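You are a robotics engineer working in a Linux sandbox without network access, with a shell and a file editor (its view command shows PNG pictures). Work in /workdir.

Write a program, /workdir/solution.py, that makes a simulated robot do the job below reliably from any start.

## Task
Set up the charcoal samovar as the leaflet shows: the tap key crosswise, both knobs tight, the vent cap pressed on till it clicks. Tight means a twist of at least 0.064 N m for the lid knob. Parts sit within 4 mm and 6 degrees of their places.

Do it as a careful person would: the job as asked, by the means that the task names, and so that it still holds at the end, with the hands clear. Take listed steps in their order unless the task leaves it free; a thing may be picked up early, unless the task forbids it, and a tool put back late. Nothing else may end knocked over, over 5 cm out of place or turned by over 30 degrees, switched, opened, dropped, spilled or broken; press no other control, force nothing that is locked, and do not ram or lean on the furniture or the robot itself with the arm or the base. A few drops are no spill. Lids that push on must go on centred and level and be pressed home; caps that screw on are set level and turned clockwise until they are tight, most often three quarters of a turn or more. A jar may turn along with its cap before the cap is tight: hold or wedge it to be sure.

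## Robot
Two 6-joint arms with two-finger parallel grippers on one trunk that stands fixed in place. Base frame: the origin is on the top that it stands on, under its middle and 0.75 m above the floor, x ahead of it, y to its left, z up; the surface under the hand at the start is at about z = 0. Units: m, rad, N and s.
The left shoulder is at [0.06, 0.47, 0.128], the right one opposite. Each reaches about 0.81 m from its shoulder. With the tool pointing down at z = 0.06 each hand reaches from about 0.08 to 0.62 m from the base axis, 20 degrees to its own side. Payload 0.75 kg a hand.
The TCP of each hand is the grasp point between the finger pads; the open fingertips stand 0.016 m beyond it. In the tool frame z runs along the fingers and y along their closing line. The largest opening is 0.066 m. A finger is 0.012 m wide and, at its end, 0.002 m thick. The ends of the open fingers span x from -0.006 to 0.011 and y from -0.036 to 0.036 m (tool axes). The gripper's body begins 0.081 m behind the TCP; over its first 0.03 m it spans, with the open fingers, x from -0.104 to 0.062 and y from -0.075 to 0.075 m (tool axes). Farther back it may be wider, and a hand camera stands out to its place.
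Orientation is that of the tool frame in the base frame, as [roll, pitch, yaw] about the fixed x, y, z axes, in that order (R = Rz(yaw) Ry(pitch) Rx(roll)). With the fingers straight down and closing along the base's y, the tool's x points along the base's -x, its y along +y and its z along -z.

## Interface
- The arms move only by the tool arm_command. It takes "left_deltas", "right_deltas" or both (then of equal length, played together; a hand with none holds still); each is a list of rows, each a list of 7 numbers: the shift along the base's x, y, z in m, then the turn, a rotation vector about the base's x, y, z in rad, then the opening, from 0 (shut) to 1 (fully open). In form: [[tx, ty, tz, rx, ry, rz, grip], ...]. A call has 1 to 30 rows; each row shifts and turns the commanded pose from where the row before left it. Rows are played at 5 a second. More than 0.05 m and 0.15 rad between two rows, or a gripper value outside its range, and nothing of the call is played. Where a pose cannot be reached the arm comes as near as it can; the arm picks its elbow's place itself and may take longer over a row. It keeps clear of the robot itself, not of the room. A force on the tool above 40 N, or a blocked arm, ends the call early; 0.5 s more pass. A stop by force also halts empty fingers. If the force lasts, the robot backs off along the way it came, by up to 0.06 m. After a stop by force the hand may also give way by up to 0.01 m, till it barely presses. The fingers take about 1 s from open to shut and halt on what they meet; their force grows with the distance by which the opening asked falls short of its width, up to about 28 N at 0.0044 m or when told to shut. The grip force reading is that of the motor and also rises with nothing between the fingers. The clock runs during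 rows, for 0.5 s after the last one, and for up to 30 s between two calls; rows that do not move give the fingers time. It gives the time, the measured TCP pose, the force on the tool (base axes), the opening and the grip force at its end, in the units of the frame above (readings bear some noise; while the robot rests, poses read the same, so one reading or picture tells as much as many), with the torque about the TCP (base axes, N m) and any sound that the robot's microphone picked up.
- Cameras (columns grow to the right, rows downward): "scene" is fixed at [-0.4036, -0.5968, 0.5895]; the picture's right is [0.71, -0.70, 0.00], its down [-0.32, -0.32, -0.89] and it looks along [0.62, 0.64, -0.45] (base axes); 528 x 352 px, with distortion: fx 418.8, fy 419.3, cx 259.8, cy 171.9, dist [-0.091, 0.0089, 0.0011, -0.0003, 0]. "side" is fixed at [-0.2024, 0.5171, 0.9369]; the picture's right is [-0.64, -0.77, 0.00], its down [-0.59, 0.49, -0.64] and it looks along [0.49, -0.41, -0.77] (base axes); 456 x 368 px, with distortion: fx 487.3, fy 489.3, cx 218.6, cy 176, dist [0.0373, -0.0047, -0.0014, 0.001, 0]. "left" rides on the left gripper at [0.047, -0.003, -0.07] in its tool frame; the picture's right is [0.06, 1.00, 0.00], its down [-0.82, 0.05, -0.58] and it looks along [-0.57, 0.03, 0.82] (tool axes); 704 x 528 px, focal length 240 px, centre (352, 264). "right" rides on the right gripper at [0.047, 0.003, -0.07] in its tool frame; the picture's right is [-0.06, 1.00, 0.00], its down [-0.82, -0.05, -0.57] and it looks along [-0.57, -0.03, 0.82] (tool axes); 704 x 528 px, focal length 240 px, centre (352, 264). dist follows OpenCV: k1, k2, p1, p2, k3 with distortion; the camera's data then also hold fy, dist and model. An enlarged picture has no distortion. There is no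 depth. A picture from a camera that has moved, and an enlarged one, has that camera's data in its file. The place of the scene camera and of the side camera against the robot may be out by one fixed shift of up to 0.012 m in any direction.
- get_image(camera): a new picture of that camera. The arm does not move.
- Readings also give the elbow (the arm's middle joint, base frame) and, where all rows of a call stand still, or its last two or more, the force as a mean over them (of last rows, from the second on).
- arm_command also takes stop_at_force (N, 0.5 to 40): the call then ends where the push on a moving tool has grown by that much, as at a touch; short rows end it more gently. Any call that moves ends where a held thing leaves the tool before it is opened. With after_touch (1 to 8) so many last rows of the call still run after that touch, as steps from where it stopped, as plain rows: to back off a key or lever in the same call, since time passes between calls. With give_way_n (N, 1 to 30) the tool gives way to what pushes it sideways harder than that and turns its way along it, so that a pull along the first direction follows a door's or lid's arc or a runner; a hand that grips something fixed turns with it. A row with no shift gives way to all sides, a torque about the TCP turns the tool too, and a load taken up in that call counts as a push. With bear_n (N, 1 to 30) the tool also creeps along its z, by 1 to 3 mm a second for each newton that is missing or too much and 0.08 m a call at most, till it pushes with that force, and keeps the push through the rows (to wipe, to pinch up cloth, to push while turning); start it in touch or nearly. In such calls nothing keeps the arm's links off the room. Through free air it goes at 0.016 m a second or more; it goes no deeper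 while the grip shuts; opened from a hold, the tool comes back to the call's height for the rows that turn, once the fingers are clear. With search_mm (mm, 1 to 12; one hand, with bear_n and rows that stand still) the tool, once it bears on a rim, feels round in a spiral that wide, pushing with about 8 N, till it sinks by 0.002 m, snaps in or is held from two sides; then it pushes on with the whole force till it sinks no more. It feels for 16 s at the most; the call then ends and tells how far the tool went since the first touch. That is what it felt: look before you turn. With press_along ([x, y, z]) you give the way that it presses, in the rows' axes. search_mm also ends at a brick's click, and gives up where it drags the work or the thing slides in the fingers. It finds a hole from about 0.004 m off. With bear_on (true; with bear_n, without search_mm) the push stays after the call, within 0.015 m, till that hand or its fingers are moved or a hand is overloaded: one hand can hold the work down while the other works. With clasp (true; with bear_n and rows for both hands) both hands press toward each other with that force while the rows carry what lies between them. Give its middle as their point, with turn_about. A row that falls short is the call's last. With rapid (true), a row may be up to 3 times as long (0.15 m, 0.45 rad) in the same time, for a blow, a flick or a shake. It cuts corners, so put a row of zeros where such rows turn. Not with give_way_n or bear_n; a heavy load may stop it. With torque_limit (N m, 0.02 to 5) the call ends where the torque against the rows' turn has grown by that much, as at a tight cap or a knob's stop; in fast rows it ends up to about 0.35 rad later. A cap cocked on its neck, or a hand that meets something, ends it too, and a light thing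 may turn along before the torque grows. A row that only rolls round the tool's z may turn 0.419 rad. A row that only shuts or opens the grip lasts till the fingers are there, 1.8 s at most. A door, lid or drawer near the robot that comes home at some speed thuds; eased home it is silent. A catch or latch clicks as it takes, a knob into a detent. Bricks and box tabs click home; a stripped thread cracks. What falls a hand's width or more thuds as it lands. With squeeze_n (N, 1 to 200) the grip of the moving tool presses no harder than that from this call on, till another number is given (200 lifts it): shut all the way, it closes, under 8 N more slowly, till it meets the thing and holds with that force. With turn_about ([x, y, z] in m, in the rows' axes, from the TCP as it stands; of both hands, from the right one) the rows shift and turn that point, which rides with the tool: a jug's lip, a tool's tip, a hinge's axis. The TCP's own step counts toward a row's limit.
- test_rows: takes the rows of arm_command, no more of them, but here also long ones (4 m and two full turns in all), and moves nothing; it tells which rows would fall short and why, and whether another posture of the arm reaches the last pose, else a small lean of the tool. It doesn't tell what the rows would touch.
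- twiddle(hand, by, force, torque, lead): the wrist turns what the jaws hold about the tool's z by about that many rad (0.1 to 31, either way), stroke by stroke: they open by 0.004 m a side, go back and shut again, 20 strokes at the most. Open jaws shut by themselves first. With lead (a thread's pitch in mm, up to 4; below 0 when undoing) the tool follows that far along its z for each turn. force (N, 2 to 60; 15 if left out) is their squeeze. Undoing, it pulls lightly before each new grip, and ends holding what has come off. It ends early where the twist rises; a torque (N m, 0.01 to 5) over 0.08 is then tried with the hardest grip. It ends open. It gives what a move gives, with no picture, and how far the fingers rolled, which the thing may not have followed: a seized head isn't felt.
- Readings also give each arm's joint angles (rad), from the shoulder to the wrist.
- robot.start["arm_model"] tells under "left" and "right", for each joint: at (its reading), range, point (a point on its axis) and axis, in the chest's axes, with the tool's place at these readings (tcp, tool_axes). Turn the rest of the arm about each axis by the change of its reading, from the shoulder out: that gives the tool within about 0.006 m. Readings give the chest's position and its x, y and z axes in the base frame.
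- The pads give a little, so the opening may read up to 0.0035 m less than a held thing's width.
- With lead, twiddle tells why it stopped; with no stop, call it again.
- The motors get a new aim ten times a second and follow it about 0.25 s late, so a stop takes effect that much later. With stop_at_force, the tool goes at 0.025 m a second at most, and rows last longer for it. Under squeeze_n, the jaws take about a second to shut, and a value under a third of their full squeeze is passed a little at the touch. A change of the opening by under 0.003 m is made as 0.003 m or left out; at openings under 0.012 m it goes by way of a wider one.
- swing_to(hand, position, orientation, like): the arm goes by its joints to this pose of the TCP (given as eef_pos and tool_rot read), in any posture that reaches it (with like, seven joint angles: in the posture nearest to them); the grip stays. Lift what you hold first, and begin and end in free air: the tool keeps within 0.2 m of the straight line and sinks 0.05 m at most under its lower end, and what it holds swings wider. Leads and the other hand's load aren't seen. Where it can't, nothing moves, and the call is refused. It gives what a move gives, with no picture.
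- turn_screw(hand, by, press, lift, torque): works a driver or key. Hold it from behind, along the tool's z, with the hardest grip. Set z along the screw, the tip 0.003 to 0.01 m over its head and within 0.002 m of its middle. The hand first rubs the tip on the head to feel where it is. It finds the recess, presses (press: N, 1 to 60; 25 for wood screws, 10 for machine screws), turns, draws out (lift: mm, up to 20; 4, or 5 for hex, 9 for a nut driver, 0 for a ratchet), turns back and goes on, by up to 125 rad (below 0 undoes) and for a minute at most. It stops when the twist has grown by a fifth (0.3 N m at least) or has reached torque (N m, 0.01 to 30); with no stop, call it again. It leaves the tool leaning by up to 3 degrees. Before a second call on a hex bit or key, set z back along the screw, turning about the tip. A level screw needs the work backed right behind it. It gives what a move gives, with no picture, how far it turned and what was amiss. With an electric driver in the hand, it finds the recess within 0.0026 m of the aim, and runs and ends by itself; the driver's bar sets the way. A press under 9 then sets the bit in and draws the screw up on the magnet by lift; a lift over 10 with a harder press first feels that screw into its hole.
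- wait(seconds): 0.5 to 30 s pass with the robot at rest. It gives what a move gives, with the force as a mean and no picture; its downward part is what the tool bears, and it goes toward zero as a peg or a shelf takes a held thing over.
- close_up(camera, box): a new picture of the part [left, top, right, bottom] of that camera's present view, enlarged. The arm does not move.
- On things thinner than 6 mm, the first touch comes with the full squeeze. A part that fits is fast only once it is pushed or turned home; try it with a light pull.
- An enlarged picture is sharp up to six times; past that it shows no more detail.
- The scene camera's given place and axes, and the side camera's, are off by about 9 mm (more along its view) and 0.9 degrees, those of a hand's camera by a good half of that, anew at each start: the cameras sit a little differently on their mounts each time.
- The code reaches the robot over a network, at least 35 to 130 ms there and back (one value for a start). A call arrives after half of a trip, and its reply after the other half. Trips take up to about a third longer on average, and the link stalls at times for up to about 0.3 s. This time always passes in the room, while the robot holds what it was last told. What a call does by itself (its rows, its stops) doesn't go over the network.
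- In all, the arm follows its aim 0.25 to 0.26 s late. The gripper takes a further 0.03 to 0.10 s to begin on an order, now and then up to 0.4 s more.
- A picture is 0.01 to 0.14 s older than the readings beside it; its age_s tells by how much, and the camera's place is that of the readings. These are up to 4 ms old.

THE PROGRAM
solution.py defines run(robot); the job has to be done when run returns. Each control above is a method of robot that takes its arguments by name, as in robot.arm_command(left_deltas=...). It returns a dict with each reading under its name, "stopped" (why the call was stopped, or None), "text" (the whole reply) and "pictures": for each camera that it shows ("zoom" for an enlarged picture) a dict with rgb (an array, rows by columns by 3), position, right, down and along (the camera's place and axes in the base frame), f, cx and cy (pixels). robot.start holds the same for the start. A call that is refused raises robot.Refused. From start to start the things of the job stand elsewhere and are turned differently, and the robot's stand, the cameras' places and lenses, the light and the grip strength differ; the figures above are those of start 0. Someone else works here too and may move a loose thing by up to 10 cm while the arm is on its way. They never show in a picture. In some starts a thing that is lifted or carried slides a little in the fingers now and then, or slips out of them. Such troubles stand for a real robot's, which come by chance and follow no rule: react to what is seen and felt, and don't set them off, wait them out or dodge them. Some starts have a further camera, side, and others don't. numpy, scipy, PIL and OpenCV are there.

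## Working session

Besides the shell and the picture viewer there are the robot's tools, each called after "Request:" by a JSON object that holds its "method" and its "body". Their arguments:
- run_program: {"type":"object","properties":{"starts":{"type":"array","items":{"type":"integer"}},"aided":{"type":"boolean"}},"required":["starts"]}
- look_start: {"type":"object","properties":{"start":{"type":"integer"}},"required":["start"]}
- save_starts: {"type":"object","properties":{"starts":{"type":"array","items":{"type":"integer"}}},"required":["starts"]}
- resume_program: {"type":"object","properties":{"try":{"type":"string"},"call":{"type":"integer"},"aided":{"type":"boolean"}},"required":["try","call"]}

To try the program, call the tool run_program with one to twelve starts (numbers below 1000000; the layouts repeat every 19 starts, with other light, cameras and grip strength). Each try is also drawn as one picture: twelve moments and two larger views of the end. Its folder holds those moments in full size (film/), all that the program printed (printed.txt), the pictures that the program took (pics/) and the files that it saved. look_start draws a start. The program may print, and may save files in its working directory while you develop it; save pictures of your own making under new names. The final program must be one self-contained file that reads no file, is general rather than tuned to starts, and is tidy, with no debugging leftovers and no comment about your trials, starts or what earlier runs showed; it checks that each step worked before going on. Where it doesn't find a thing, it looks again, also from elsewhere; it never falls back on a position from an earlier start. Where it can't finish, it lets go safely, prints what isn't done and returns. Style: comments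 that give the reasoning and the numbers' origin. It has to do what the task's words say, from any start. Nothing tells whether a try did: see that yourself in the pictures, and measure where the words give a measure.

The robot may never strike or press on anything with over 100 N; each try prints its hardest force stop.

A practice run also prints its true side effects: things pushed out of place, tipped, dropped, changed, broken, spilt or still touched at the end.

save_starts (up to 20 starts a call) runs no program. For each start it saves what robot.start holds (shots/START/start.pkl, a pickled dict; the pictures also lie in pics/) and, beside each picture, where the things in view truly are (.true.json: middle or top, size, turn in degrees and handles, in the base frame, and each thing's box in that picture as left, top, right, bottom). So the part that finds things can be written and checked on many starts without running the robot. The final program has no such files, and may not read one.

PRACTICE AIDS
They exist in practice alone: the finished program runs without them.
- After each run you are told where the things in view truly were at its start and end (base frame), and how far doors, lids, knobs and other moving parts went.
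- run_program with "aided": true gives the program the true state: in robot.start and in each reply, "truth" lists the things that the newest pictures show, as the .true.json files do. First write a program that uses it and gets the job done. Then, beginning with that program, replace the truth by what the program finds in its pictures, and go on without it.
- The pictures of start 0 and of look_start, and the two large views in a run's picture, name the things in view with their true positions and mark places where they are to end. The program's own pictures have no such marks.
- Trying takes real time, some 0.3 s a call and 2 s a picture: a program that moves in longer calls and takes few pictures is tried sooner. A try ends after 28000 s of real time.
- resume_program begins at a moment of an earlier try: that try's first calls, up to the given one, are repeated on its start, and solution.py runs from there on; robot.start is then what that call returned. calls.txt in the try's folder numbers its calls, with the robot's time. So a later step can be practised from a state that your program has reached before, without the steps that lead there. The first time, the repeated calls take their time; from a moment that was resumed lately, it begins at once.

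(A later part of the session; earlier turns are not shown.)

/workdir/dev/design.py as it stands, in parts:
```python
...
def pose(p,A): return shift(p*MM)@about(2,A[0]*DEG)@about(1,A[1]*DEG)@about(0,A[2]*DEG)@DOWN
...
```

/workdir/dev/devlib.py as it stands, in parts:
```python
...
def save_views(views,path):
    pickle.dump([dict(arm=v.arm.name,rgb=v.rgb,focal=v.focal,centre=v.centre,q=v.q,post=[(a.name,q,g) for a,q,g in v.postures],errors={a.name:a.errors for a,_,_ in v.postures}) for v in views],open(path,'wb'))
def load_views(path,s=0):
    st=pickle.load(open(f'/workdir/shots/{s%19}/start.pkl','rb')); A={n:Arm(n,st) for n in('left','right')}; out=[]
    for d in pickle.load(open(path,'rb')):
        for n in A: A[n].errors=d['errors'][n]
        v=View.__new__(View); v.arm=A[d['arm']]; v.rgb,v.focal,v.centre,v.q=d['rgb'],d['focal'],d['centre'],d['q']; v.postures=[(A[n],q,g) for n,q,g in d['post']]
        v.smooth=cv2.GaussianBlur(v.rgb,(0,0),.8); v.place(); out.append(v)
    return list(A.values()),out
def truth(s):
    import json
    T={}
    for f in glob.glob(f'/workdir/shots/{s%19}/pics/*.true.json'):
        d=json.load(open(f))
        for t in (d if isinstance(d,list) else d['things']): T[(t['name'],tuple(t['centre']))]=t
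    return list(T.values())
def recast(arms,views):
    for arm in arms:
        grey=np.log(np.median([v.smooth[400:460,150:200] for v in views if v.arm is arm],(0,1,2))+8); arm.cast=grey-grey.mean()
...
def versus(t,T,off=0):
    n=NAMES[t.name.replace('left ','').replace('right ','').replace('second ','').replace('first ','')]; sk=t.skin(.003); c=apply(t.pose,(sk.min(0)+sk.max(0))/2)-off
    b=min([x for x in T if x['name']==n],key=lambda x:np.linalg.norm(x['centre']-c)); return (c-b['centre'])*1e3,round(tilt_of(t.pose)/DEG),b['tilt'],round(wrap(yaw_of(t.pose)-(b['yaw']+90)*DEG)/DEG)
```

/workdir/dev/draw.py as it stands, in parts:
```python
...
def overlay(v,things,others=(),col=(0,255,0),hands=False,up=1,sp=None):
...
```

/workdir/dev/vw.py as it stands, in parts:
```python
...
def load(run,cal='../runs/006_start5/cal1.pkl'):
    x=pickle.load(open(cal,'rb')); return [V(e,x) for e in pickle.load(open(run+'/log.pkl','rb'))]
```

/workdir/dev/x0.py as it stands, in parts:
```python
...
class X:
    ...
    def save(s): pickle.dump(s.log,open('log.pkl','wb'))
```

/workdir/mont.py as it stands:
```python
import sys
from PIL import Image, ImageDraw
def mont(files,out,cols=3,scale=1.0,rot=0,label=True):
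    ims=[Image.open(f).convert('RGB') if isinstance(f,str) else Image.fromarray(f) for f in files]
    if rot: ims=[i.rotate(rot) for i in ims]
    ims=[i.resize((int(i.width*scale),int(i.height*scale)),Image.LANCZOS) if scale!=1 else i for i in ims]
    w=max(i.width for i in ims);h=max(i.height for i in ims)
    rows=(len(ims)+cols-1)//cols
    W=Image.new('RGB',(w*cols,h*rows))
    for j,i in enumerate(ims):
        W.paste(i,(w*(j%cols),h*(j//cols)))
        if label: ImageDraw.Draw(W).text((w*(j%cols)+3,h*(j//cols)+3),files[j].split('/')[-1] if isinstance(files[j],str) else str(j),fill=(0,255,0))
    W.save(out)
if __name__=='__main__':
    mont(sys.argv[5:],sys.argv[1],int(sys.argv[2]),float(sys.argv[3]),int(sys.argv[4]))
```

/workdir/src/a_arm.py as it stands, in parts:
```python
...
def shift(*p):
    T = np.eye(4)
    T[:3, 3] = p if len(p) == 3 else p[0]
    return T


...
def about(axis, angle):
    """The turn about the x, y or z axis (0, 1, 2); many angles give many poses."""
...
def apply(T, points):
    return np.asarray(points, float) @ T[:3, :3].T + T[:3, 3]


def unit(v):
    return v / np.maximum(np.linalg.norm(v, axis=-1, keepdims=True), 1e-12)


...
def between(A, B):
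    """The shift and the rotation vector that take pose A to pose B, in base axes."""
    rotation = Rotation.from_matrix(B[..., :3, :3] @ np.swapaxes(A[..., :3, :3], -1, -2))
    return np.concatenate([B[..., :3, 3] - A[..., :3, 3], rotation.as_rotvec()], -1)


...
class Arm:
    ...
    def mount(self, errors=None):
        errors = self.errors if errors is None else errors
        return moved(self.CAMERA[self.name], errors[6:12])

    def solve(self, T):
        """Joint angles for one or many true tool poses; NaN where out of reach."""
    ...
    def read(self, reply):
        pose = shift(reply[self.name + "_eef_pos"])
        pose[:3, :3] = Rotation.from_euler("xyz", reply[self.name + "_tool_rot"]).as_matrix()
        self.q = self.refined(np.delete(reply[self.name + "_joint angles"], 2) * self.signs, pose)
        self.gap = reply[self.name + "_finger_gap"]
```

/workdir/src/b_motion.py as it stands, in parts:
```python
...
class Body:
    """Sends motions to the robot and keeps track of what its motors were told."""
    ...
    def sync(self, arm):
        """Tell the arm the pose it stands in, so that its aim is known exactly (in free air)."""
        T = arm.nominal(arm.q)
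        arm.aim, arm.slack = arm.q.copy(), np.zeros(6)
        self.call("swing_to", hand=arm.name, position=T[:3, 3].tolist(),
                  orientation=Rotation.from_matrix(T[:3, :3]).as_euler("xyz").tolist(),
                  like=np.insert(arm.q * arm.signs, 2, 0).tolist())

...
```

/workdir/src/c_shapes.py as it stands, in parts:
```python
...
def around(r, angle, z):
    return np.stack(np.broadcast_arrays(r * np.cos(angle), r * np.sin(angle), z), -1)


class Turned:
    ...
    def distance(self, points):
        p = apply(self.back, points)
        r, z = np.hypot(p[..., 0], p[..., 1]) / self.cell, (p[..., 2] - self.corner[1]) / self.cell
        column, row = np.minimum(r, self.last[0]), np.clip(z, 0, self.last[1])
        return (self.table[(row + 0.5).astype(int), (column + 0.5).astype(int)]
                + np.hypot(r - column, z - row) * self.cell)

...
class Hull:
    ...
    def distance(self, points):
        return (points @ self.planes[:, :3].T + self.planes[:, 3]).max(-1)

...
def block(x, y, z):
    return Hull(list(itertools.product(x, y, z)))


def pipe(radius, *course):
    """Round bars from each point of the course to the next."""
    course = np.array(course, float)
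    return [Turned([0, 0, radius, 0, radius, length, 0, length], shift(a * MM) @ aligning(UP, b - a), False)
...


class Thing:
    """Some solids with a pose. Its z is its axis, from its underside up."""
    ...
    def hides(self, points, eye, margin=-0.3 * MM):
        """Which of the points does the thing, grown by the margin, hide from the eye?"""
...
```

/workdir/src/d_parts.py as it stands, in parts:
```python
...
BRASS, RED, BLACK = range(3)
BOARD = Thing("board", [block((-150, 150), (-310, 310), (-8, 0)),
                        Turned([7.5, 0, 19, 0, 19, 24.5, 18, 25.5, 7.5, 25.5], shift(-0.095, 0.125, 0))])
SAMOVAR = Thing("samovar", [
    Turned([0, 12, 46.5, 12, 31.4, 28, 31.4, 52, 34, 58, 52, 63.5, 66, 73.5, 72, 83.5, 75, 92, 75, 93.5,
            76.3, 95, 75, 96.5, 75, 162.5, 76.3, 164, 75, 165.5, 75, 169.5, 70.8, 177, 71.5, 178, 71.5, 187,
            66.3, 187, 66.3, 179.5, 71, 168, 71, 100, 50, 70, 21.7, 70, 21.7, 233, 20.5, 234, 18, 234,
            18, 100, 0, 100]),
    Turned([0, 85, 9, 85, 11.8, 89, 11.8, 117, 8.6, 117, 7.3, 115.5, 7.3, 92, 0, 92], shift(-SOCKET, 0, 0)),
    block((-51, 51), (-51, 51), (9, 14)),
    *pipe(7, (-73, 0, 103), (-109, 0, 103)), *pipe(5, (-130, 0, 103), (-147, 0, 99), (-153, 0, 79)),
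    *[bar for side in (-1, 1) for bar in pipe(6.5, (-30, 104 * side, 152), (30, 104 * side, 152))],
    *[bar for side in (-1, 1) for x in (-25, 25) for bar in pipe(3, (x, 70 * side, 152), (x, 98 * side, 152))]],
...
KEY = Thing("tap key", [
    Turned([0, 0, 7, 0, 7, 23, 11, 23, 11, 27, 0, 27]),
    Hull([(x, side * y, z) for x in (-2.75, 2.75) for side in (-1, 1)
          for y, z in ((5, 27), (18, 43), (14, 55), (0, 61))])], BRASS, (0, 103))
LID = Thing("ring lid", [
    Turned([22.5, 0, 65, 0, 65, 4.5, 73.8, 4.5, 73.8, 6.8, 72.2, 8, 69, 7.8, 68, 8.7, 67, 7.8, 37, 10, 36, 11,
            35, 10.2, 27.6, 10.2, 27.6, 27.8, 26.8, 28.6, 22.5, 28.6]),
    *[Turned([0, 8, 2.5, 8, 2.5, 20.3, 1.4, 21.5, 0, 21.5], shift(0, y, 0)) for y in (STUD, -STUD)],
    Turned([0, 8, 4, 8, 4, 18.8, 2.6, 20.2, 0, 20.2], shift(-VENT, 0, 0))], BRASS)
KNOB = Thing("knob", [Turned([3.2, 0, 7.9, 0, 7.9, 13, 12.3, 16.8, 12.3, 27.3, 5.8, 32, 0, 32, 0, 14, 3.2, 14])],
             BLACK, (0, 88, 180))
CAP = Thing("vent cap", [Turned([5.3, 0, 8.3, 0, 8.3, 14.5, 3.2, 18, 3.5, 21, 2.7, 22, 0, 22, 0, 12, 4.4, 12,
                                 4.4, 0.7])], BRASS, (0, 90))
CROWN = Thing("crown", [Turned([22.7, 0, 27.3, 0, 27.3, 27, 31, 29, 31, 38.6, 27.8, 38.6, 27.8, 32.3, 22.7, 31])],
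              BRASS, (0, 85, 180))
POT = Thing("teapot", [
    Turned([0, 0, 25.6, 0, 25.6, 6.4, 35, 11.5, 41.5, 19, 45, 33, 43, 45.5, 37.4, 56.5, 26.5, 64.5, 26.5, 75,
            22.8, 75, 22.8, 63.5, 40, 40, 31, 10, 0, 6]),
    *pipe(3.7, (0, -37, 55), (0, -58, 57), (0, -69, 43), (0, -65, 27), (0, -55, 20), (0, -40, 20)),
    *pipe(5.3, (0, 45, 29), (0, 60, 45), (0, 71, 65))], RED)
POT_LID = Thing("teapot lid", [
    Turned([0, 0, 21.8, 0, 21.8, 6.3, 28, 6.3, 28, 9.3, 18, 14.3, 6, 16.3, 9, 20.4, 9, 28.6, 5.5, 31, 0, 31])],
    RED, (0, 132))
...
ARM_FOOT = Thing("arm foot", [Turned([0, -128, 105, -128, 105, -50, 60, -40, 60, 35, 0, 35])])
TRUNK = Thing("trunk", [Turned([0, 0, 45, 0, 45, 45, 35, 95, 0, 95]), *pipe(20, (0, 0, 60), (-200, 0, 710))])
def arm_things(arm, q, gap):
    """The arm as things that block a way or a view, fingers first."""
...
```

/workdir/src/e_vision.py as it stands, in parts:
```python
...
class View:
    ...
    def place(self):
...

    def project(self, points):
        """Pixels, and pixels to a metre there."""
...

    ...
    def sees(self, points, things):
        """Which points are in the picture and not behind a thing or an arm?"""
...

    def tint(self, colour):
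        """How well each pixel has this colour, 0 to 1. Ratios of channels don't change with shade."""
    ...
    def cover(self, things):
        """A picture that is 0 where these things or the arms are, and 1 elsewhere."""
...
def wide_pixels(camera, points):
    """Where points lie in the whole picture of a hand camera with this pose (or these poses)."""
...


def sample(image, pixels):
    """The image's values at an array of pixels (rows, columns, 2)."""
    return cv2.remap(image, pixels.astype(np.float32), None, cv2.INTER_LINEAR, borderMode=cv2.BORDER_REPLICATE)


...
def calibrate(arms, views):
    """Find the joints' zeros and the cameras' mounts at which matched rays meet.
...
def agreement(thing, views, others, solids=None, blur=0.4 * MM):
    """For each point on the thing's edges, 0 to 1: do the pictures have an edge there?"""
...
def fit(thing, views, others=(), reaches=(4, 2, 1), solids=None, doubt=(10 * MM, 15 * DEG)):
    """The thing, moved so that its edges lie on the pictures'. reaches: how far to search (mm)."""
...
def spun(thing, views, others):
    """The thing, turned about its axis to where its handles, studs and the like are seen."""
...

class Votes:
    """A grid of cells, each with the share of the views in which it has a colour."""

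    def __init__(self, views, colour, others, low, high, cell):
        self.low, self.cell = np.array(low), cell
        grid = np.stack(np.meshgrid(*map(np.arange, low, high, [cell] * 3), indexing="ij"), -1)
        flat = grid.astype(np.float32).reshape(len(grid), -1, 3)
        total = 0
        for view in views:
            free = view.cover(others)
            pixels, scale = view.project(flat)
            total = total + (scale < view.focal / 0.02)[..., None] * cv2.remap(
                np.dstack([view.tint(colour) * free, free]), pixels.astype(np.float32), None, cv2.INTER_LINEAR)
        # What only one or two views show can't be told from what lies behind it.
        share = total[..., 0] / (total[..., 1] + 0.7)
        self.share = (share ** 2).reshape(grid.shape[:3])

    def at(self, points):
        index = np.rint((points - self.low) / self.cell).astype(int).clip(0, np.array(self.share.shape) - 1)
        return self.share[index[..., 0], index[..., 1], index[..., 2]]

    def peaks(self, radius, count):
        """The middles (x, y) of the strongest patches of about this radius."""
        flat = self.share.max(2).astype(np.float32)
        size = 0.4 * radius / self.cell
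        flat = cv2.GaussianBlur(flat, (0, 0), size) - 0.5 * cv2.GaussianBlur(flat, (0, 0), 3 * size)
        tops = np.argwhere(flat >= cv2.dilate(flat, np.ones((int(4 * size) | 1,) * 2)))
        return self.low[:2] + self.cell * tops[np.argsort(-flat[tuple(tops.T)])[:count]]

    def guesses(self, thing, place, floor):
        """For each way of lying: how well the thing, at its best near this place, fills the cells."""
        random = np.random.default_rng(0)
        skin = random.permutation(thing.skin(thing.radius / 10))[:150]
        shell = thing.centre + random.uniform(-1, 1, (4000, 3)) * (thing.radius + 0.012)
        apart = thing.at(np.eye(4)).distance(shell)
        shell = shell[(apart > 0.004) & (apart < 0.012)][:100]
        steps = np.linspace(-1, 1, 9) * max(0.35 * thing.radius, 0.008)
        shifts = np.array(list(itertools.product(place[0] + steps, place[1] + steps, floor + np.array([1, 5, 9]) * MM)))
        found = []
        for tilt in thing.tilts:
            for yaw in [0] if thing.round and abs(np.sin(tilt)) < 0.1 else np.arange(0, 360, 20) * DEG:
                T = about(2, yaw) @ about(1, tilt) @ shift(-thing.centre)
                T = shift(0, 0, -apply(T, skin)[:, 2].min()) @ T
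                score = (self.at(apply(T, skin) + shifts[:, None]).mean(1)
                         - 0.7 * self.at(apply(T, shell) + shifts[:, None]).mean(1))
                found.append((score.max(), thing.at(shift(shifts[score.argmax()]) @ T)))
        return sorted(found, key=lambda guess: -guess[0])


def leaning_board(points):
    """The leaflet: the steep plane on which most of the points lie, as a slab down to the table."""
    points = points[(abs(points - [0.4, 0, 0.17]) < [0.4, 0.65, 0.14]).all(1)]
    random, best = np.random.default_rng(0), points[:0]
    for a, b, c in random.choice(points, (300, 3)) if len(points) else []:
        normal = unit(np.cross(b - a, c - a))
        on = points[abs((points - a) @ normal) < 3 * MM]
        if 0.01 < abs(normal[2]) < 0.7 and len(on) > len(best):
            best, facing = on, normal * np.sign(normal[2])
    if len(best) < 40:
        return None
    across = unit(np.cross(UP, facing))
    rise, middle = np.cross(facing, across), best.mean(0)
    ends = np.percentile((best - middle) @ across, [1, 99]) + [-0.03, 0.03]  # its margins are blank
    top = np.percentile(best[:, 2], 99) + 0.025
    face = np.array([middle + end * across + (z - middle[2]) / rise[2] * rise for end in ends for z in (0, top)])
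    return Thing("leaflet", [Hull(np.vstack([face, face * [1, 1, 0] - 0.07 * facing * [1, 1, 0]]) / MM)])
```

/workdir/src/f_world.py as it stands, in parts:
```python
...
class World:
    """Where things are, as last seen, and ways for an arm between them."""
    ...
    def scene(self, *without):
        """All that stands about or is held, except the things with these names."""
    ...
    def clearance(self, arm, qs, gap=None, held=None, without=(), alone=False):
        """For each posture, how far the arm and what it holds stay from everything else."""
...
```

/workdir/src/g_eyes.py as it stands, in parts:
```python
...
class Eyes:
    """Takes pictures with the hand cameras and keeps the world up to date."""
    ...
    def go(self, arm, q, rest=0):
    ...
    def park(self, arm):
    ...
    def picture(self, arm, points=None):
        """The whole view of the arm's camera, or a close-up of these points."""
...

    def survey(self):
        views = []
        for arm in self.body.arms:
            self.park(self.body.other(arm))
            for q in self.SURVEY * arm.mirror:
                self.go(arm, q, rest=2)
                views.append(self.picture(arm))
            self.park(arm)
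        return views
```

View /workdir/v/a.png

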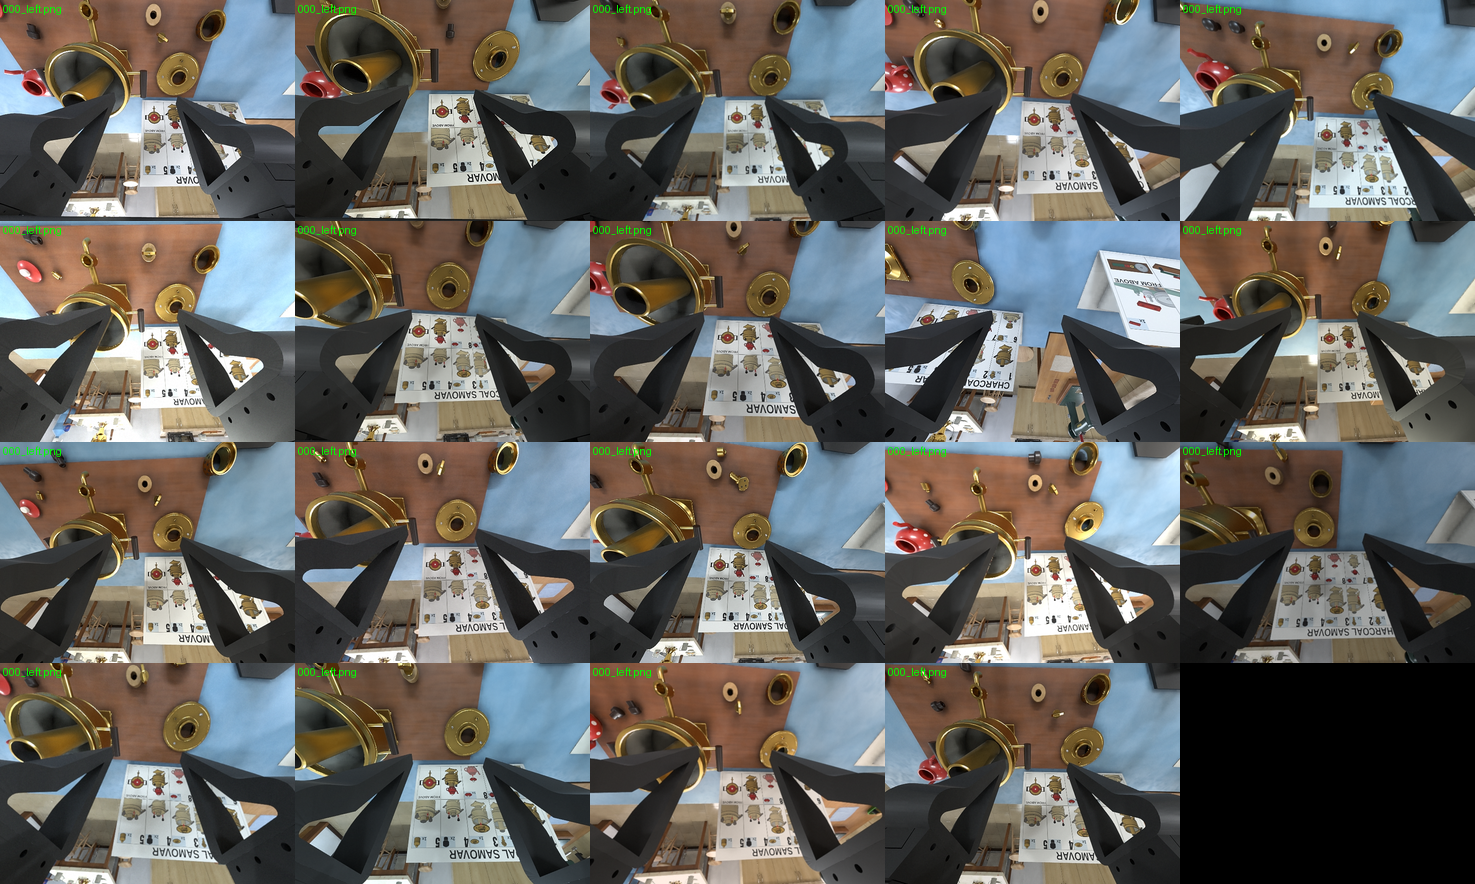

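```bash
cd /workdir && python3 - <<'E'
import re
p='src/e_vision.py'; s=open(p).read()
a=s.index('class Votes:'); b=s.index('def leaning_board')
new='''class Votes:
    """A grid of cells, each with the share of the views in which it has a colour."""

    def __init__(self, views, colour, others, low, high, cell):
        self.low, self.cell = np.array(low), cell
        grid = np.stack(np.meshgrid(*map(np.arange, low, high, [cell] * 3), indexing="ij"), -1)
        flat = grid.astype(np.float32).reshape(len(grid), -1, 3)
        total = 0
        for view in views:
            free = view.cover(others)
            pixels, scale = view.project(flat)
            total = total + (scale < view.focal / 0.02)[..., None] * cv2.remap(
                np.dstack([view.tint(colour) * free, free]), pixels.astype(np.float32), None, cv2.INTER_LINEAR)
        votes, seen = np.moveaxis(total.reshape(*grid.shape[:3], 2), -1, 0)
        # A cell that few views show is neither surely filled nor surely empty.
        doubt = min(0.7, 0.1 * len(views))
        self.surely = (votes / (seen + doubt)) ** 2
        self.maybe = ((votes + doubt) / (seen + doubt)) ** 2

    def cells(self, points):
        index = np.rint((points - self.low) / self.cell).astype(int).clip(0, np.array(self.surely.shape) - 1)
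        return tuple(np.moveaxis(index, -1, 0))

    def peaks(self, radius, count):
        """The middles (x, y) of the strongest patches of about this radius."""
        size = 0.4 * radius / self.cell
        flat = (cv2.GaussianBlur(self.surely.max(2).astype(np.float32), (0, 0), size)
                - 0.5 * cv2.GaussianBlur(self.maybe.max(2).astype(np.float32), (0, 0), 3 * size))
        tops = np.argwhere(flat >= cv2.dilate(flat, np.ones((int(4 * size) | 1,) * 2)))
        return self.low[:2] + self.cell * tops[np.argsort(-flat[tuple(tops.T)])[:count]]

    def guesses(self, thing, place, floor):
        """For each way of lying: how well the thing, at its best near this place, fills the cells."""
        random = np.random.default_rng(0)
        skin = random.permutation(thing.skin(thing.radius / 10))[:150]
        shell = thing.centre + random.uniform(-1, 1, (6000, 3)) * (thing.radius + 4 * self.cell)
        apart = thing.at(np.eye(4)).distance(shell)
        shell = shell[(apart > 1.5 * self.cell) & (apart < 4 * self.cell)][:150]
        steps = np.arange(-4, 5) * max(0.08 * thing.radius, self.cell)
        shifts = np.array(list(itertools.product(place[0] + steps, place[1] + steps,
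                                                 floor + np.array([0, 4, 8]) * MM)))[:, None]
        found = []
        for tilt in thing.tilts:
            for yaw in [0] if thing.round and abs(np.sin(tilt)) < 0.1 else np.arange(0, 360, 20) * DEG:
                T = about(2, yaw) @ about(1, tilt) @ shift(-thing.centre)
                T = shift(0, 0, -apply(T, skin)[:, 2].min()) @ T
                outside = apply(T, shell)
                score = (self.surely[self.cells(apply(T, skin) + shifts)].mean(1)
                         - self.maybe[self.cells(outside[outside[:, 2] > 0] + shifts)].mean(1))
                found.append((score.max(), thing.at(shift(shifts[score.argmax(), 0]) @ T)))
        return sorted(found, key=lambda guess: -guess[0])


'''
open(p,'w').write(s[:a]+new+s[b:])
E
cat > /tmp/a.py <<'E'
import sys; sys.path.insert(0,'/workdir/dev')
from draw import *
np.set_printoptions(precision=1)
for s in map(int,sys.argv[1:]):
    arms,V=load_views(f'runs/012_start{s}/survey.pkl',s); recast(arms,V); T=truth(s); t0=time.time()
    L=leaning_board(np.load(f'runs/012_start{s}/P.npy'))
    known=[TRUNK,L]+[ARM_FOOT.at(shift(a.shoulder)) for a in arms]; off=0
    v=Votes(V,BRASS,known,(0,-.4,.1),(.6,.4,.26),.008)
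    p=v.peaks(.075,1)[0]; t=SAMOVAR.at(shift(*p,.008)); print(s,'peak',versus(t,T)[0])
    vs=sorted(V,key=lambda w:-w.sees(apply(t.pose,t.skin(t.radius/2)),known).mean()*w.project(t.middle)[1])[:8]
    t=fit(t,vs,known,(25,18,12,8,5,3),t.solids[:1],(15*MM,1*DEG)); print('   ',versus(t,T),agreement(t,vs,known,t.solids[:1],blur=.8*MM).mean().round(2),round(time.time()-t0))
    t=spun(t,vs[:5],known); t=fit(t,vs,known,(5,3,2));print('   ',versus(t,T),agreement(t,vs,known,blur=.8*MM).mean().round(2),round(time.time()-t0))
    off=versus(t,T)[0]*MM; known.append(t)
    b=BOARD.at(t.pose@shift(-.035,0,0)); f=fit(b,V,known,(12,6,3,2)); print('    board',between(b.pose,f.pose)*1e3,agreement(f,V,known,blur=.8*MM).mean().round(2),round(time.time()-t0)); floor=f.pose[2,3]-.008
    for th in(LID,CROWN,POT,POT_LID,KEY,KNOB,KNOB,CAP):
        cell=np.clip(th.radius/12,.003,.01)
        v=Votes(V,th.colour,known,(-.1,-.5,floor),(.65,.5,2*th.centre[2]+.03),cell)
        G=sorted([v.guesses(th,p,floor)[0] for p in v.peaks(th.radius,4)],key=lambda g:-g[0]); t=G[0][1]
        vs=sorted(V,key=lambda w:-w.sees(apply(t.pose,t.skin(t.radius/2)),known).mean()*w.project(t.middle)[1])[:6]
        f=fit(t,vs,known,reaches=np.array([3,2,1,.6])*cell/MM)
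        print('  %-10s'%th.name,np.array([g[0] for g in G])*100,*versus(t,T,off),' fit',*versus(f,T,off),agreement(f,vs,known,blur=.8*MM).mean().round(2),round(time.time()-t0))
        known.append(f)
E
(python3 /tmp/a.py 0 3 8 > /tmp/o1 2>&1 & OMP_NUM_THREADS=1 python3 /tmp/a.py 12 1 7 > /tmp/o2 2>&1; wait); cat /tmp/o1 /tmp/o2
```

```text
0 peak [-13.7   1.    4.5]
    (array([-1.4, -0.5,  4.1]), 0, 0, 0) 0.53 2
    (array([-1.5, -0.2,  4.1]), 0, 0, 0) 0.51 6
    board [ 0.3 -1.4 -1.6 -7.1  4.3 -3.3] 0.74 7
  ring lid   [39.4  5.1 -0.2 -0.4] [ 0.8 -2.  -6.8] 0 0 -60  fit [ 1.1 -0.8 -3.2] 1 0 -58 0.53 9
  crown      [23.8  8.1  1.  -0.6] [ 1.7 -1.2 -6.8] 0 0 -73  fit [ 1.3 -0.  -5. ] 1 0 -73 0.69 12
  teapot     [35.2  8.6 -0.5 -0.8] [-3.  -4.9 -6.6] 0 0 -1  fit [-2.3 -1.9 -3.8] 1 0 0 0.57 13
  teapot lid [22.9 -0.2 -0.3 -0.3] [ -9.5  -3.8 -13.6] 132 0 146  fit [ -6.5  -0.2 -25.3] 158 0 134 0.34 16
  tap key    [35.7  5.4 -0.4 -0.5] [-0.1  2.1 -6.6] 0 0 -173  fit [ 0.6 -0.1 -4.3] 2 0 180 0.61 18
  knob       [32.5 25.4 -4.2 -7. ] [-3.5 -0.8 -3.1] 0 93 160  fit [-2.4  2.1 -7.6] 19 93 160 0.51 21
  knob       [25.4 -4.2 -7.  -8.8] [-0.5 -3.8 -3.1] 180 93 -71  fit [ 3.1 -1.1 -4.9] 159 93 94 0.43 23
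  vent cap   [ 9.6  1.4 -0.8 -4.8] [-0.5 -3.8 -3.8] 90 81 -56  fit [-4.8 -3.6 -7.3] 82 81 -74 0.49 26
3 peak [-13.7  17.    4.5]
    (array([-0.1,  1.8,  4.3]), 1, 0, 0) 0.54 1
    (array([-0.4,  2.2,  4.4]), 0, 0, 0) 0.52 5
    board [-0.5 -1.3 -1.6 -3.5  8.4  1.5] 0.75 7
  ring lid   [45.1  6.   2.9  2. ] [-0.3  1.9 -6.7] 0 0 120  fit [-2.   0.1 -3.2] 1 0 118 0.5 8
  crown      [19.5  6.3  3.8  0.8] [-10.2  -5.   -2.2] 85 15 99  fit [-7.1 -2.4 -4.8] 76 15 93 0.38 11
  teapot     [28.9  7.8 -0.4 -0.6] [  0.8  -1.8 -10.5] 0 0 -13  fit [ 3.  -1.1 -5.2] 1 0 0 0.61 12
  teapot lid [20.2 -0.1 -0.1 -0.2] [  7.4 -10.2 -13.6] 132 0 45  fit [  9.8  -6.5 -28.2] 135 0 49 0.28 15
  tap key    [26.2 24.5 -0.5 -3.4] [-5.   6.2 -6.3] 103 103 50  fit [-3.2  8.1 -6.3] 71 103 55 0.31 18
  knob       [40.  29.5 -2.3 -9.5] [ 0.4 -6.2 -6.2] 88 93 10  fit [ 1.3 -1.7 -4. ] 89 93 -15 0.62 20
  knob       [29.5  2.2 -2.3 -9.5] [ 2.4 -4.2 -3. ] 0 93 117  fit [  4.5   4.1 -14.8] 3 93 117 0.36 23
  vent cap   [36.5  4.8  3.4 -2.6] [-0.6  1.8 -8.8] 90 0 80  fit [  0.8   2.3 -11. ] 93 0 94 0.45 26
8 peak [10.3  1.   4.5]
    (array([ 8.4, -8.2,  1.5]), 0, 0, 0) 0.48 2
    (array([ 7.9, -7.7,  1.6]), 1, 0, -1) 0.48 6
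    board [-0.4  0.5 -0.3  8.4 -7.6  1.2] 0.51 8
  ring lid   [ 39.6   4.5   2.6 -12.4] [ 0.2  4.3 -9.6] 0 0 -45  fit [ 3.2  3.5 -7.1] 3 0 -29 0.49 9
  crown      [ 17.    4.4   2.3 -16.4] [-2.9  1.6  1. ] 85 0 14  fit [-2.   2.7  0.2] 78 0 16 0.38 12
  teapot     [34.4  9.1 -0.3 -0.5] [-6.2 -5.6 -5.4] 0 0 1  fit [-2.9 -2.7 -6. ] 1 0 0 0.64 13
  teapot lid [23.3 -0.1 -0.1 -0.2] [ -8.9   7.7 -12.5] 132 0 153  fit [ -9.4   3.  -17.5] 132 0 135 0.25 16
  tap key    [ 17.9  12.8  -9.7 -12.1] [-7.9  2.1 -5.2] 103 103 135  fit [-6.3 -0.  -3.5] 117 103 155 0.37 18
  knob       [ 30.9  27.7  -5.1 -16.7] [-2.9 -1.3 -0.9] 0 93 -162  fit [-3.4  3.  -4.1] 10 93 -162 0.4 21
  knob       [ 27.7  -5.1 -16.6 -16.7] [-4.9  1.7 -1.9] 180 93 -85  fit [ -2.3   5.3 -10.1] 174 93 165 0.43 24
  vent cap   [ 22.4  -4.8  -8.7 -11.3] [ 2.1  2.7 -1.9] 0 88 -30  fit [0.  1.6 0.2] 22 88 -31 0.47 26
12 peak [-15.7  -1.    4.5]
    (array([1.9, 0.6, 4.3]), 0, 0, 0) 0.54 1
    (array([1.8, 0.8, 4.4]), 0, 0, 0) 0.51 6
    board [-0.3 -0.1 -1.1 -0.6  4.4 -1.8] 0.68 7
  ring lid   [26.3  5.8  5.5 -0.3] [-0.1  3.1 -6.3] 0 0 140  fit [ 0.9 -0.4 -3.2] 1 0 147 0.54 9
  crown      [15.5 12.2  9.4  3.4] [-7.7 -2.9 -0.7] 85 13 176  fit [-3.4 -0.5 -8.7] 79 13 175 0.35 11
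  teapot     [29.   7.  -0.4 -0.6] [-1.1 -4.9 -2.1] 0 12 140  fit [-0.6 -0.9 -4.3] 12 12 147 0.44 13
  teapot lid [19.  -0.1 -0.2 -0.6] [ -6.8   5.2 -13.1] 132 0 -84  fit [ -2.7   2.8 -18.8] 147 0 -120 0.33 15
  tap key    [30.9 -0.4 -0.4 -3.6] [ 8.3  0.9 -9.9] 103 103 -145  fit [ 4.8 -2.8 -6.8] 110 103 -174 0.38 17
  knob       [40.1 23.7  3.  -3. ] [ 0.2 -2.8 -2.6] 180 93 111  fit [-2.6 -4.8 -6.6] 167 93 27 0.47 20
  knob       [23.7  8.2  3.  -3. ] [ 0.2 -1.8 -1.6] 0 93 151  fit [ 2.5 -0.9 -7.7] 6 93 151 0.36 23
  vent cap   [29.6  8.9 -3.7 -3.9] [ 2.2 -0.8 -5.3] 90 88 -33  fit [-0.5 -1.5 -5. ] 93 88 -13 0.5 25
1 peak [-11.7  -9.    4.5]
    (array([-1.6,  3.1,  4. ]), 0, 0, 0) 0.6 1
    (array([-1.9,  2.7,  4.4]), 0, 0, 1) 0.59 5
    board [ 0.2 -0.4 -0.4 -2.5  5.   1.1] 0.72 7
  ring lid   [39.7  5.   2.6  2.5] [-0.3  2.7 -9.6] 0 0 40  fit [-3.5 -0.  -2.6] 0 0 45 0.57 8
  crown      [13.2  5.4  4.  -1.7] [-1.9  0.2 -2.6] 0 13 -137  fit [-3.2 -1.9 -2.6] 13 13 -137 0.65 11
  teapot     [38.1  7.7 -0.4 -0.7] [ 7.2 -0.8 -5.4] 0 0 174  fit [ 3.3 -0.8 -3.9] 1 0 180 0.63 12
  teapot lid [23.8 -0.2 -2.  -3.9] [  8.9  -7.7 -12.5] 132 0 -167  fit [  8.   -3.5 -17.1] 131 0 -146 0.29 15
  tap key    [33.5 24.7 -0.2 -0.5] [-0.5 -1.8 -7.4] 0 0 160  fit [-1.4 -0.8 -3.9] 3 0 -180 0.59 17
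  knob       [23.4 19.3  2.3 -9.4] [-0.1 -0.7 -4.9] 180 0 0  fit [ 3.3 -1.5 -3.3] 161 0 -16 0.45 20
  knob       [19.3  2.3 -5.3 -9.4] [-3.1 -4.7 -1.9] 0 93 -89  fit [-3.4 -0.5 -3. ] 15 93 -89 0.35 23
  vent cap   [38.4 -0.6 -0.8 -0.9] [ 3.9 -6.7 -5.6] 90 90 140  fit [ 1.1 -6.9 -5.5] 94 90 125 0.64 25
7 peak [-13.7  -9.    4.5]
    (array([-0.6,  0.4,  4.9]), 0, 0, 0) 0.55 1
    (array([-0.8, -0.1,  4.5]), 0, 0, 0) 0.53 6
    board [ 0.8 -0.4 -1.5 -0.5 -0.  -0.4] 0.72 7
  ring lid   [41.9  5.8  2.3 -0.4] [-1.7 -0.6 -6.7] 0 0 -63  fit [-1.7  0.  -3.7] 1 0 -83 0.52 9
  crown      [26.9 11.1  3.5 -1.1] [-2.5 -5.4 -6.7] 0 0 63  fit [-2.4 -0.9 -5.4] 0 0 63 0.65 12
  teapot     [36.3  7.  -0.3 -0.3] [ 6.6  1.5 -6.5] 0 0 -176  fit [ 1.2 -1.  -3.3] 1 0 -180 0.59 13
  teapot lid [21.3 -0.2 -0.8 -6.2] [  8.8   4.1 -13.6] 132 0 -58  fit [  7.2   1.5 -26.9] 153 0 -77 0.36 16
  tap key    [44.2 24.2  0.3 -0.4] [-2.7 -0.1 -6.5] 0 0 164  fit [-1.2 -0.8 -4.6] 2 0 179 0.65 18
  knob       [42.8 19.8 -1.8 -3.9] [ 3.8 -0.9 -7.2] 88 93 -15  fit [ 1.6 -1.4 -4.5] 94 93 -2 0.61 21
  knob       [19.8 -1.8 -3.9 -5.2] [-0.2 -0.9 -6. ] 180 0 0  fit [-1.  -0.  -2.6] 177 0 -68 0.48 23
  vent cap   [36.3  4.4 -0.4 -4.9] [-0.2 -3.9 -8.7] 90 0 -120  fit [ 0.8 -3.  -6.8] 90 0 -103 0.46 26
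```

```bash
cd /workdir && python3 - <<'E'
p='src/d_parts.py'; s=open(p).read()
s=s.replace("""    block((-51, 51), (-51, 51), (9, 14)),
""","""    block((-51, 51), (-51, 51), (9, 14)),
    *[bar for x in (-42, 42) for y in (-42, 42) for bar in pipe(7, (x, y, 0), (x, y, 9))],
""")
open(p,'w').write(s)
E
cat > /tmp/c.py <<'E'
import sys; sys.path.insert(0,'/workdir/dev')
from draw import *
arms,V=load_views(f'runs/012_start7/survey.pkl',7); recast(arms,V); T=truth(7)
c=[t for t in T if t['name']=='charcoal samovar'][0]['centre']; S=SAMOVAR.at(shift(c[0]+.041,c[1],.008)); S=fit(S,V[::3],[],(4,2))
ims=[]
for v in sorted(V,key=lambda v:-v.sees(apply(S.pose,S.solids[2].skin(.005)),[S]).mean()*v.project(S.pose[:3,3])[1])[:4]:
    u=v.project(S.pose[:3,3])[0].astype(int); im=overlay(v,[S],up=4,sp=.004); x,y=np.clip(u*4-[280,220],0,None); ims.append(im[y:y+440,x:x+560])
mont(ims,'v/a.png',2)
E
python3 /tmp/c.py
```

```text
(no output)
```

View /workdir/v/a.png

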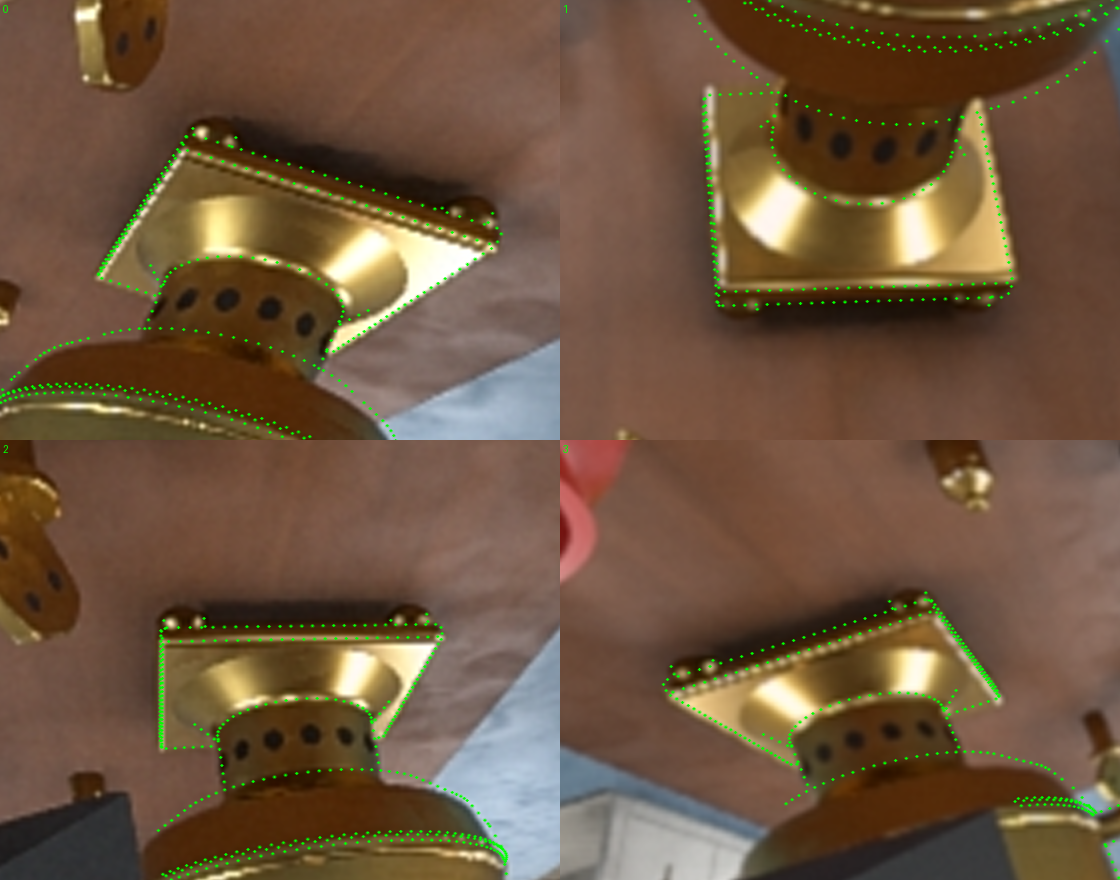

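```bash
cd /workdir && python3 - <<'E'
p='src/d_parts.py'; s=open(p).read()
s=s.replace("for x in (-42, 42) for y in (-42, 42) for bar in pipe(7, (x, y, 0), (x, y, 9))","for x in (-45, 45) for y in (-45, 45) for bar in pipe(9, (x, y, 0), (x, y, 9))")
s=s.replace("34, 58, 52, 63.5, 66, 73.5, 72, 83.5, 75, 92","34, 58, 49, 67, 63, 78, 70.5, 86, 75, 92")
open(p,'w').write(s)

p='src/g_eyes.py'; s=open(p).read()
s=s.replace('''    def survey(self):
        views = []
        for arm in self.body.arms:
''','''    def viewpoint(self, arm, points, rise, earlier=(), bearing=None):
        """A posture from which the arm's camera sees these points well.

        It looks down at about the angle rise, and from as far round from the earlier views as it
        can. Returns how good it is and the posture.
        """
        random, count = self.world.random, 4000
        middle = (points.min(0) + points.max(0)) / 2
        nearest = max(0.13, 2.2 * np.linalg.norm(points - middle, axis=1).max())
        away = nearest + random.uniform(0, 0.16, count)
        slope = np.clip(rise + random.normal(0, 12 * DEG, count), 0, 88 * DEG)
        ways = around(np.cos(slope), random.uniform(-np.pi, np.pi, count), np.sin(slope))
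        # The fingers fill the lower half of the picture, so aim with a spot in the upper half.
        cameras = (about(2, np.arctan2(ways[:, 1], ways[:, 0])) @ about(1, -np.pi / 2 - slope)
                   @ about(2, random.uniform(-np.pi, np.pi, count))
                   @ about(0, -random.uniform(14, 32, count) * DEG) @ about(1, random.uniform(-25, 25, count) * DEG))
        cameras[:, :3, 3] = middle + away[:, None] * ways
        tools = cameras @ inv(arm.mount())
        qs = arm.solve(tools)
        # The calibration holds best with the hand pointing down, as in the survey.
        cost = ((away - nearest) / 0.15 + abs(slope - rise) / (30 * DEG) + 0.1 * abs(qs - arm.q).sum(1)
                + 1.5 * np.maximum(0, tools[:, 2, 2] + 0.7))
        for view in earlier:
            cost += 2.5 * (ways @ unit(view.eye - middle)) ** 4
        order = np.argsort(cost)[:min(400, np.isfinite(cost).sum())]
        things = self.world.scene(arm.held and arm.held.name)
        other = self.body.other(arm)
        best = (np.inf, None)
        for some in np.array_split(order, 16):
            if len(some) and cost[some[0]] < best[0]:
                for k in some[self.world.clearance(arm, qs[some], held=arm.held) > 0.022]:
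                    if cost[k] < best[0]:
                        blocking = things + arm_things(arm, qs[k], arm.gap)[:2] + arm_things(other, other.q, other.gap)
                        seen = in_sight(points, cameras[k], blocking)
                        best = min(best, (cost[k] + 5 * (1 - seen.mean()), qs[k]), key=lambda pair: pair[0])
        return best

    def look(self, things, rises, arms, earlier=()):
        """Close-ups of these things from several sides."""
        views = list(earlier)
        points = np.vstack([apply(t.pose, t.skin(t.radius / 3)) for t in things])
        middle = points.mean(0)
        for rise in rises:
            (cost, q), arm = min([(self.viewpoint(arm, points, rise * DEG, views), arm) for arm in arms],
                                 key=lambda choice: choice[0][0])
            if q is not None:
                self.go(arm, q, rest=2)
                views.append(self.picture(arm, middle + 1.3 * (points - middle) + 0.008 * unit(points - middle)))
        return views[len(earlier):]

    def survey(self):
        views = []
        for arm in self.body.arms:
''')
open(p,'w').write(s)
p='src/e_vision.py'; s=open(p).read()
s=s.replace('''def sample(image, pixels):''','''def in_sight(points, camera, things):
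    """Which of the points would a hand camera with this pose see past these things?"""
    seen = (abs(wide_pixels(camera, points) - [352, 264]) < [340, 250]).all(1)
    for thing in things:
        if seen.any():
            seen[seen] = ~thing.hides(points[seen], camera[:3, 3], 0)
    return seen


def sample(image, pixels):''')
open(p,'w').write(s)
E
cat > solution.py <<'E'
import sys; sys.path.insert(0,'/workdir/dev')
from devlib import *
def run(robot):
    b=Body(robot); w=World(b.arms); e=Eyes(b,w); t0=time.time()
    w.things['u']=Thing('u',[block((140,800),(-250,250),(0,255)),block((340,800),(-600,600),(0,265)),block((-100,800),(-350,350),(0,100)),block((150,800),(-600,600),(0,100))])
    for a in b.arms: b.sync(a)
    V=e.survey(); m,P=calibrate(b.arms,V); save_views(V,'survey.pkl'); np.save('P.npy',P)
    w.things={}
    L=leaning_board(P); w.things['leaflet']=L
    known=[TRUNK,L]+[ARM_FOOT.at(shift(a.shoulder)) for a in b.arms]
    v=Votes(V,BRASS,known,(0,-.4,.1),(.6,.4,.26),.008)
    p=v.peaks(.075,1)[0]; t=SAMOVAR.at(shift(*p,.008))
    vs=sorted(V,key=lambda w:-w.sees(apply(t.pose,t.skin(t.radius/2)),known).mean()*w.project(t.middle)[1])[:8]
    t=fit(t,vs,known,(25,18,12,8,5,3),t.solids[:1],(15*MM,1*DEG))
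    t=spun(t,vs[:5],known); t=fit(t,vs,known,(5,3,2)); known.append(t); w.things['samovar']=t
    f=fit(BOARD.at(t.pose@shift(-.035,0,0)),V,known,(12,6,3,2)); w.things['board']=f; w.floor=floor=f.pose[2,3]-.008
    names=[]
    for th,n in zip((LID,CROWN,POT,POT_LID,KEY,KNOB,KNOB,CAP),'lid crown pot potlid key knob1 knob2 cap'.split()):
        cell=np.clip(th.radius/12,.003,.01)
        v=Votes(V,th.colour,known,(-.1,-.5,floor),(.65,.5,2*th.centre[2]+.03),cell)
        G=sorted([v.guesses(th,p,floor)[0] for p in v.peaks(th.radius,4)],key=lambda g:-g[0]); t=G[0][1]; t.name=n
        known.append(t); w.things[n]=t; names.append(n)
    pickle.dump({n:t.pose for n,t in w.things.items()},open('rough.pkl','wb'))
    print('rough',b.reply['time_s'],time.time()-t0)
    for arm in b.arms:
        e.park(b.other(arm))
        for n in names:
            t=w.things[n]
            if (t.middle[1]>w.things['samovar'].middle[1])==(arm.name=='left'):
                vs=e.look([t],(70,45,45),[arm]); save_views(vs,n+'.pkl')
                print(n,[(round(np.linalg.norm(v.eye-t.middle)*1e3),round(np.arcsin(unit(v.eye-t.middle)[2])/DEG),round(np.arctan2(*(v.eye-t.middle)[1::-1])/DEG)) for v in vs],b.reply['time_s'],round(time.time()-t0))
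E
```

```text
(no output)
```

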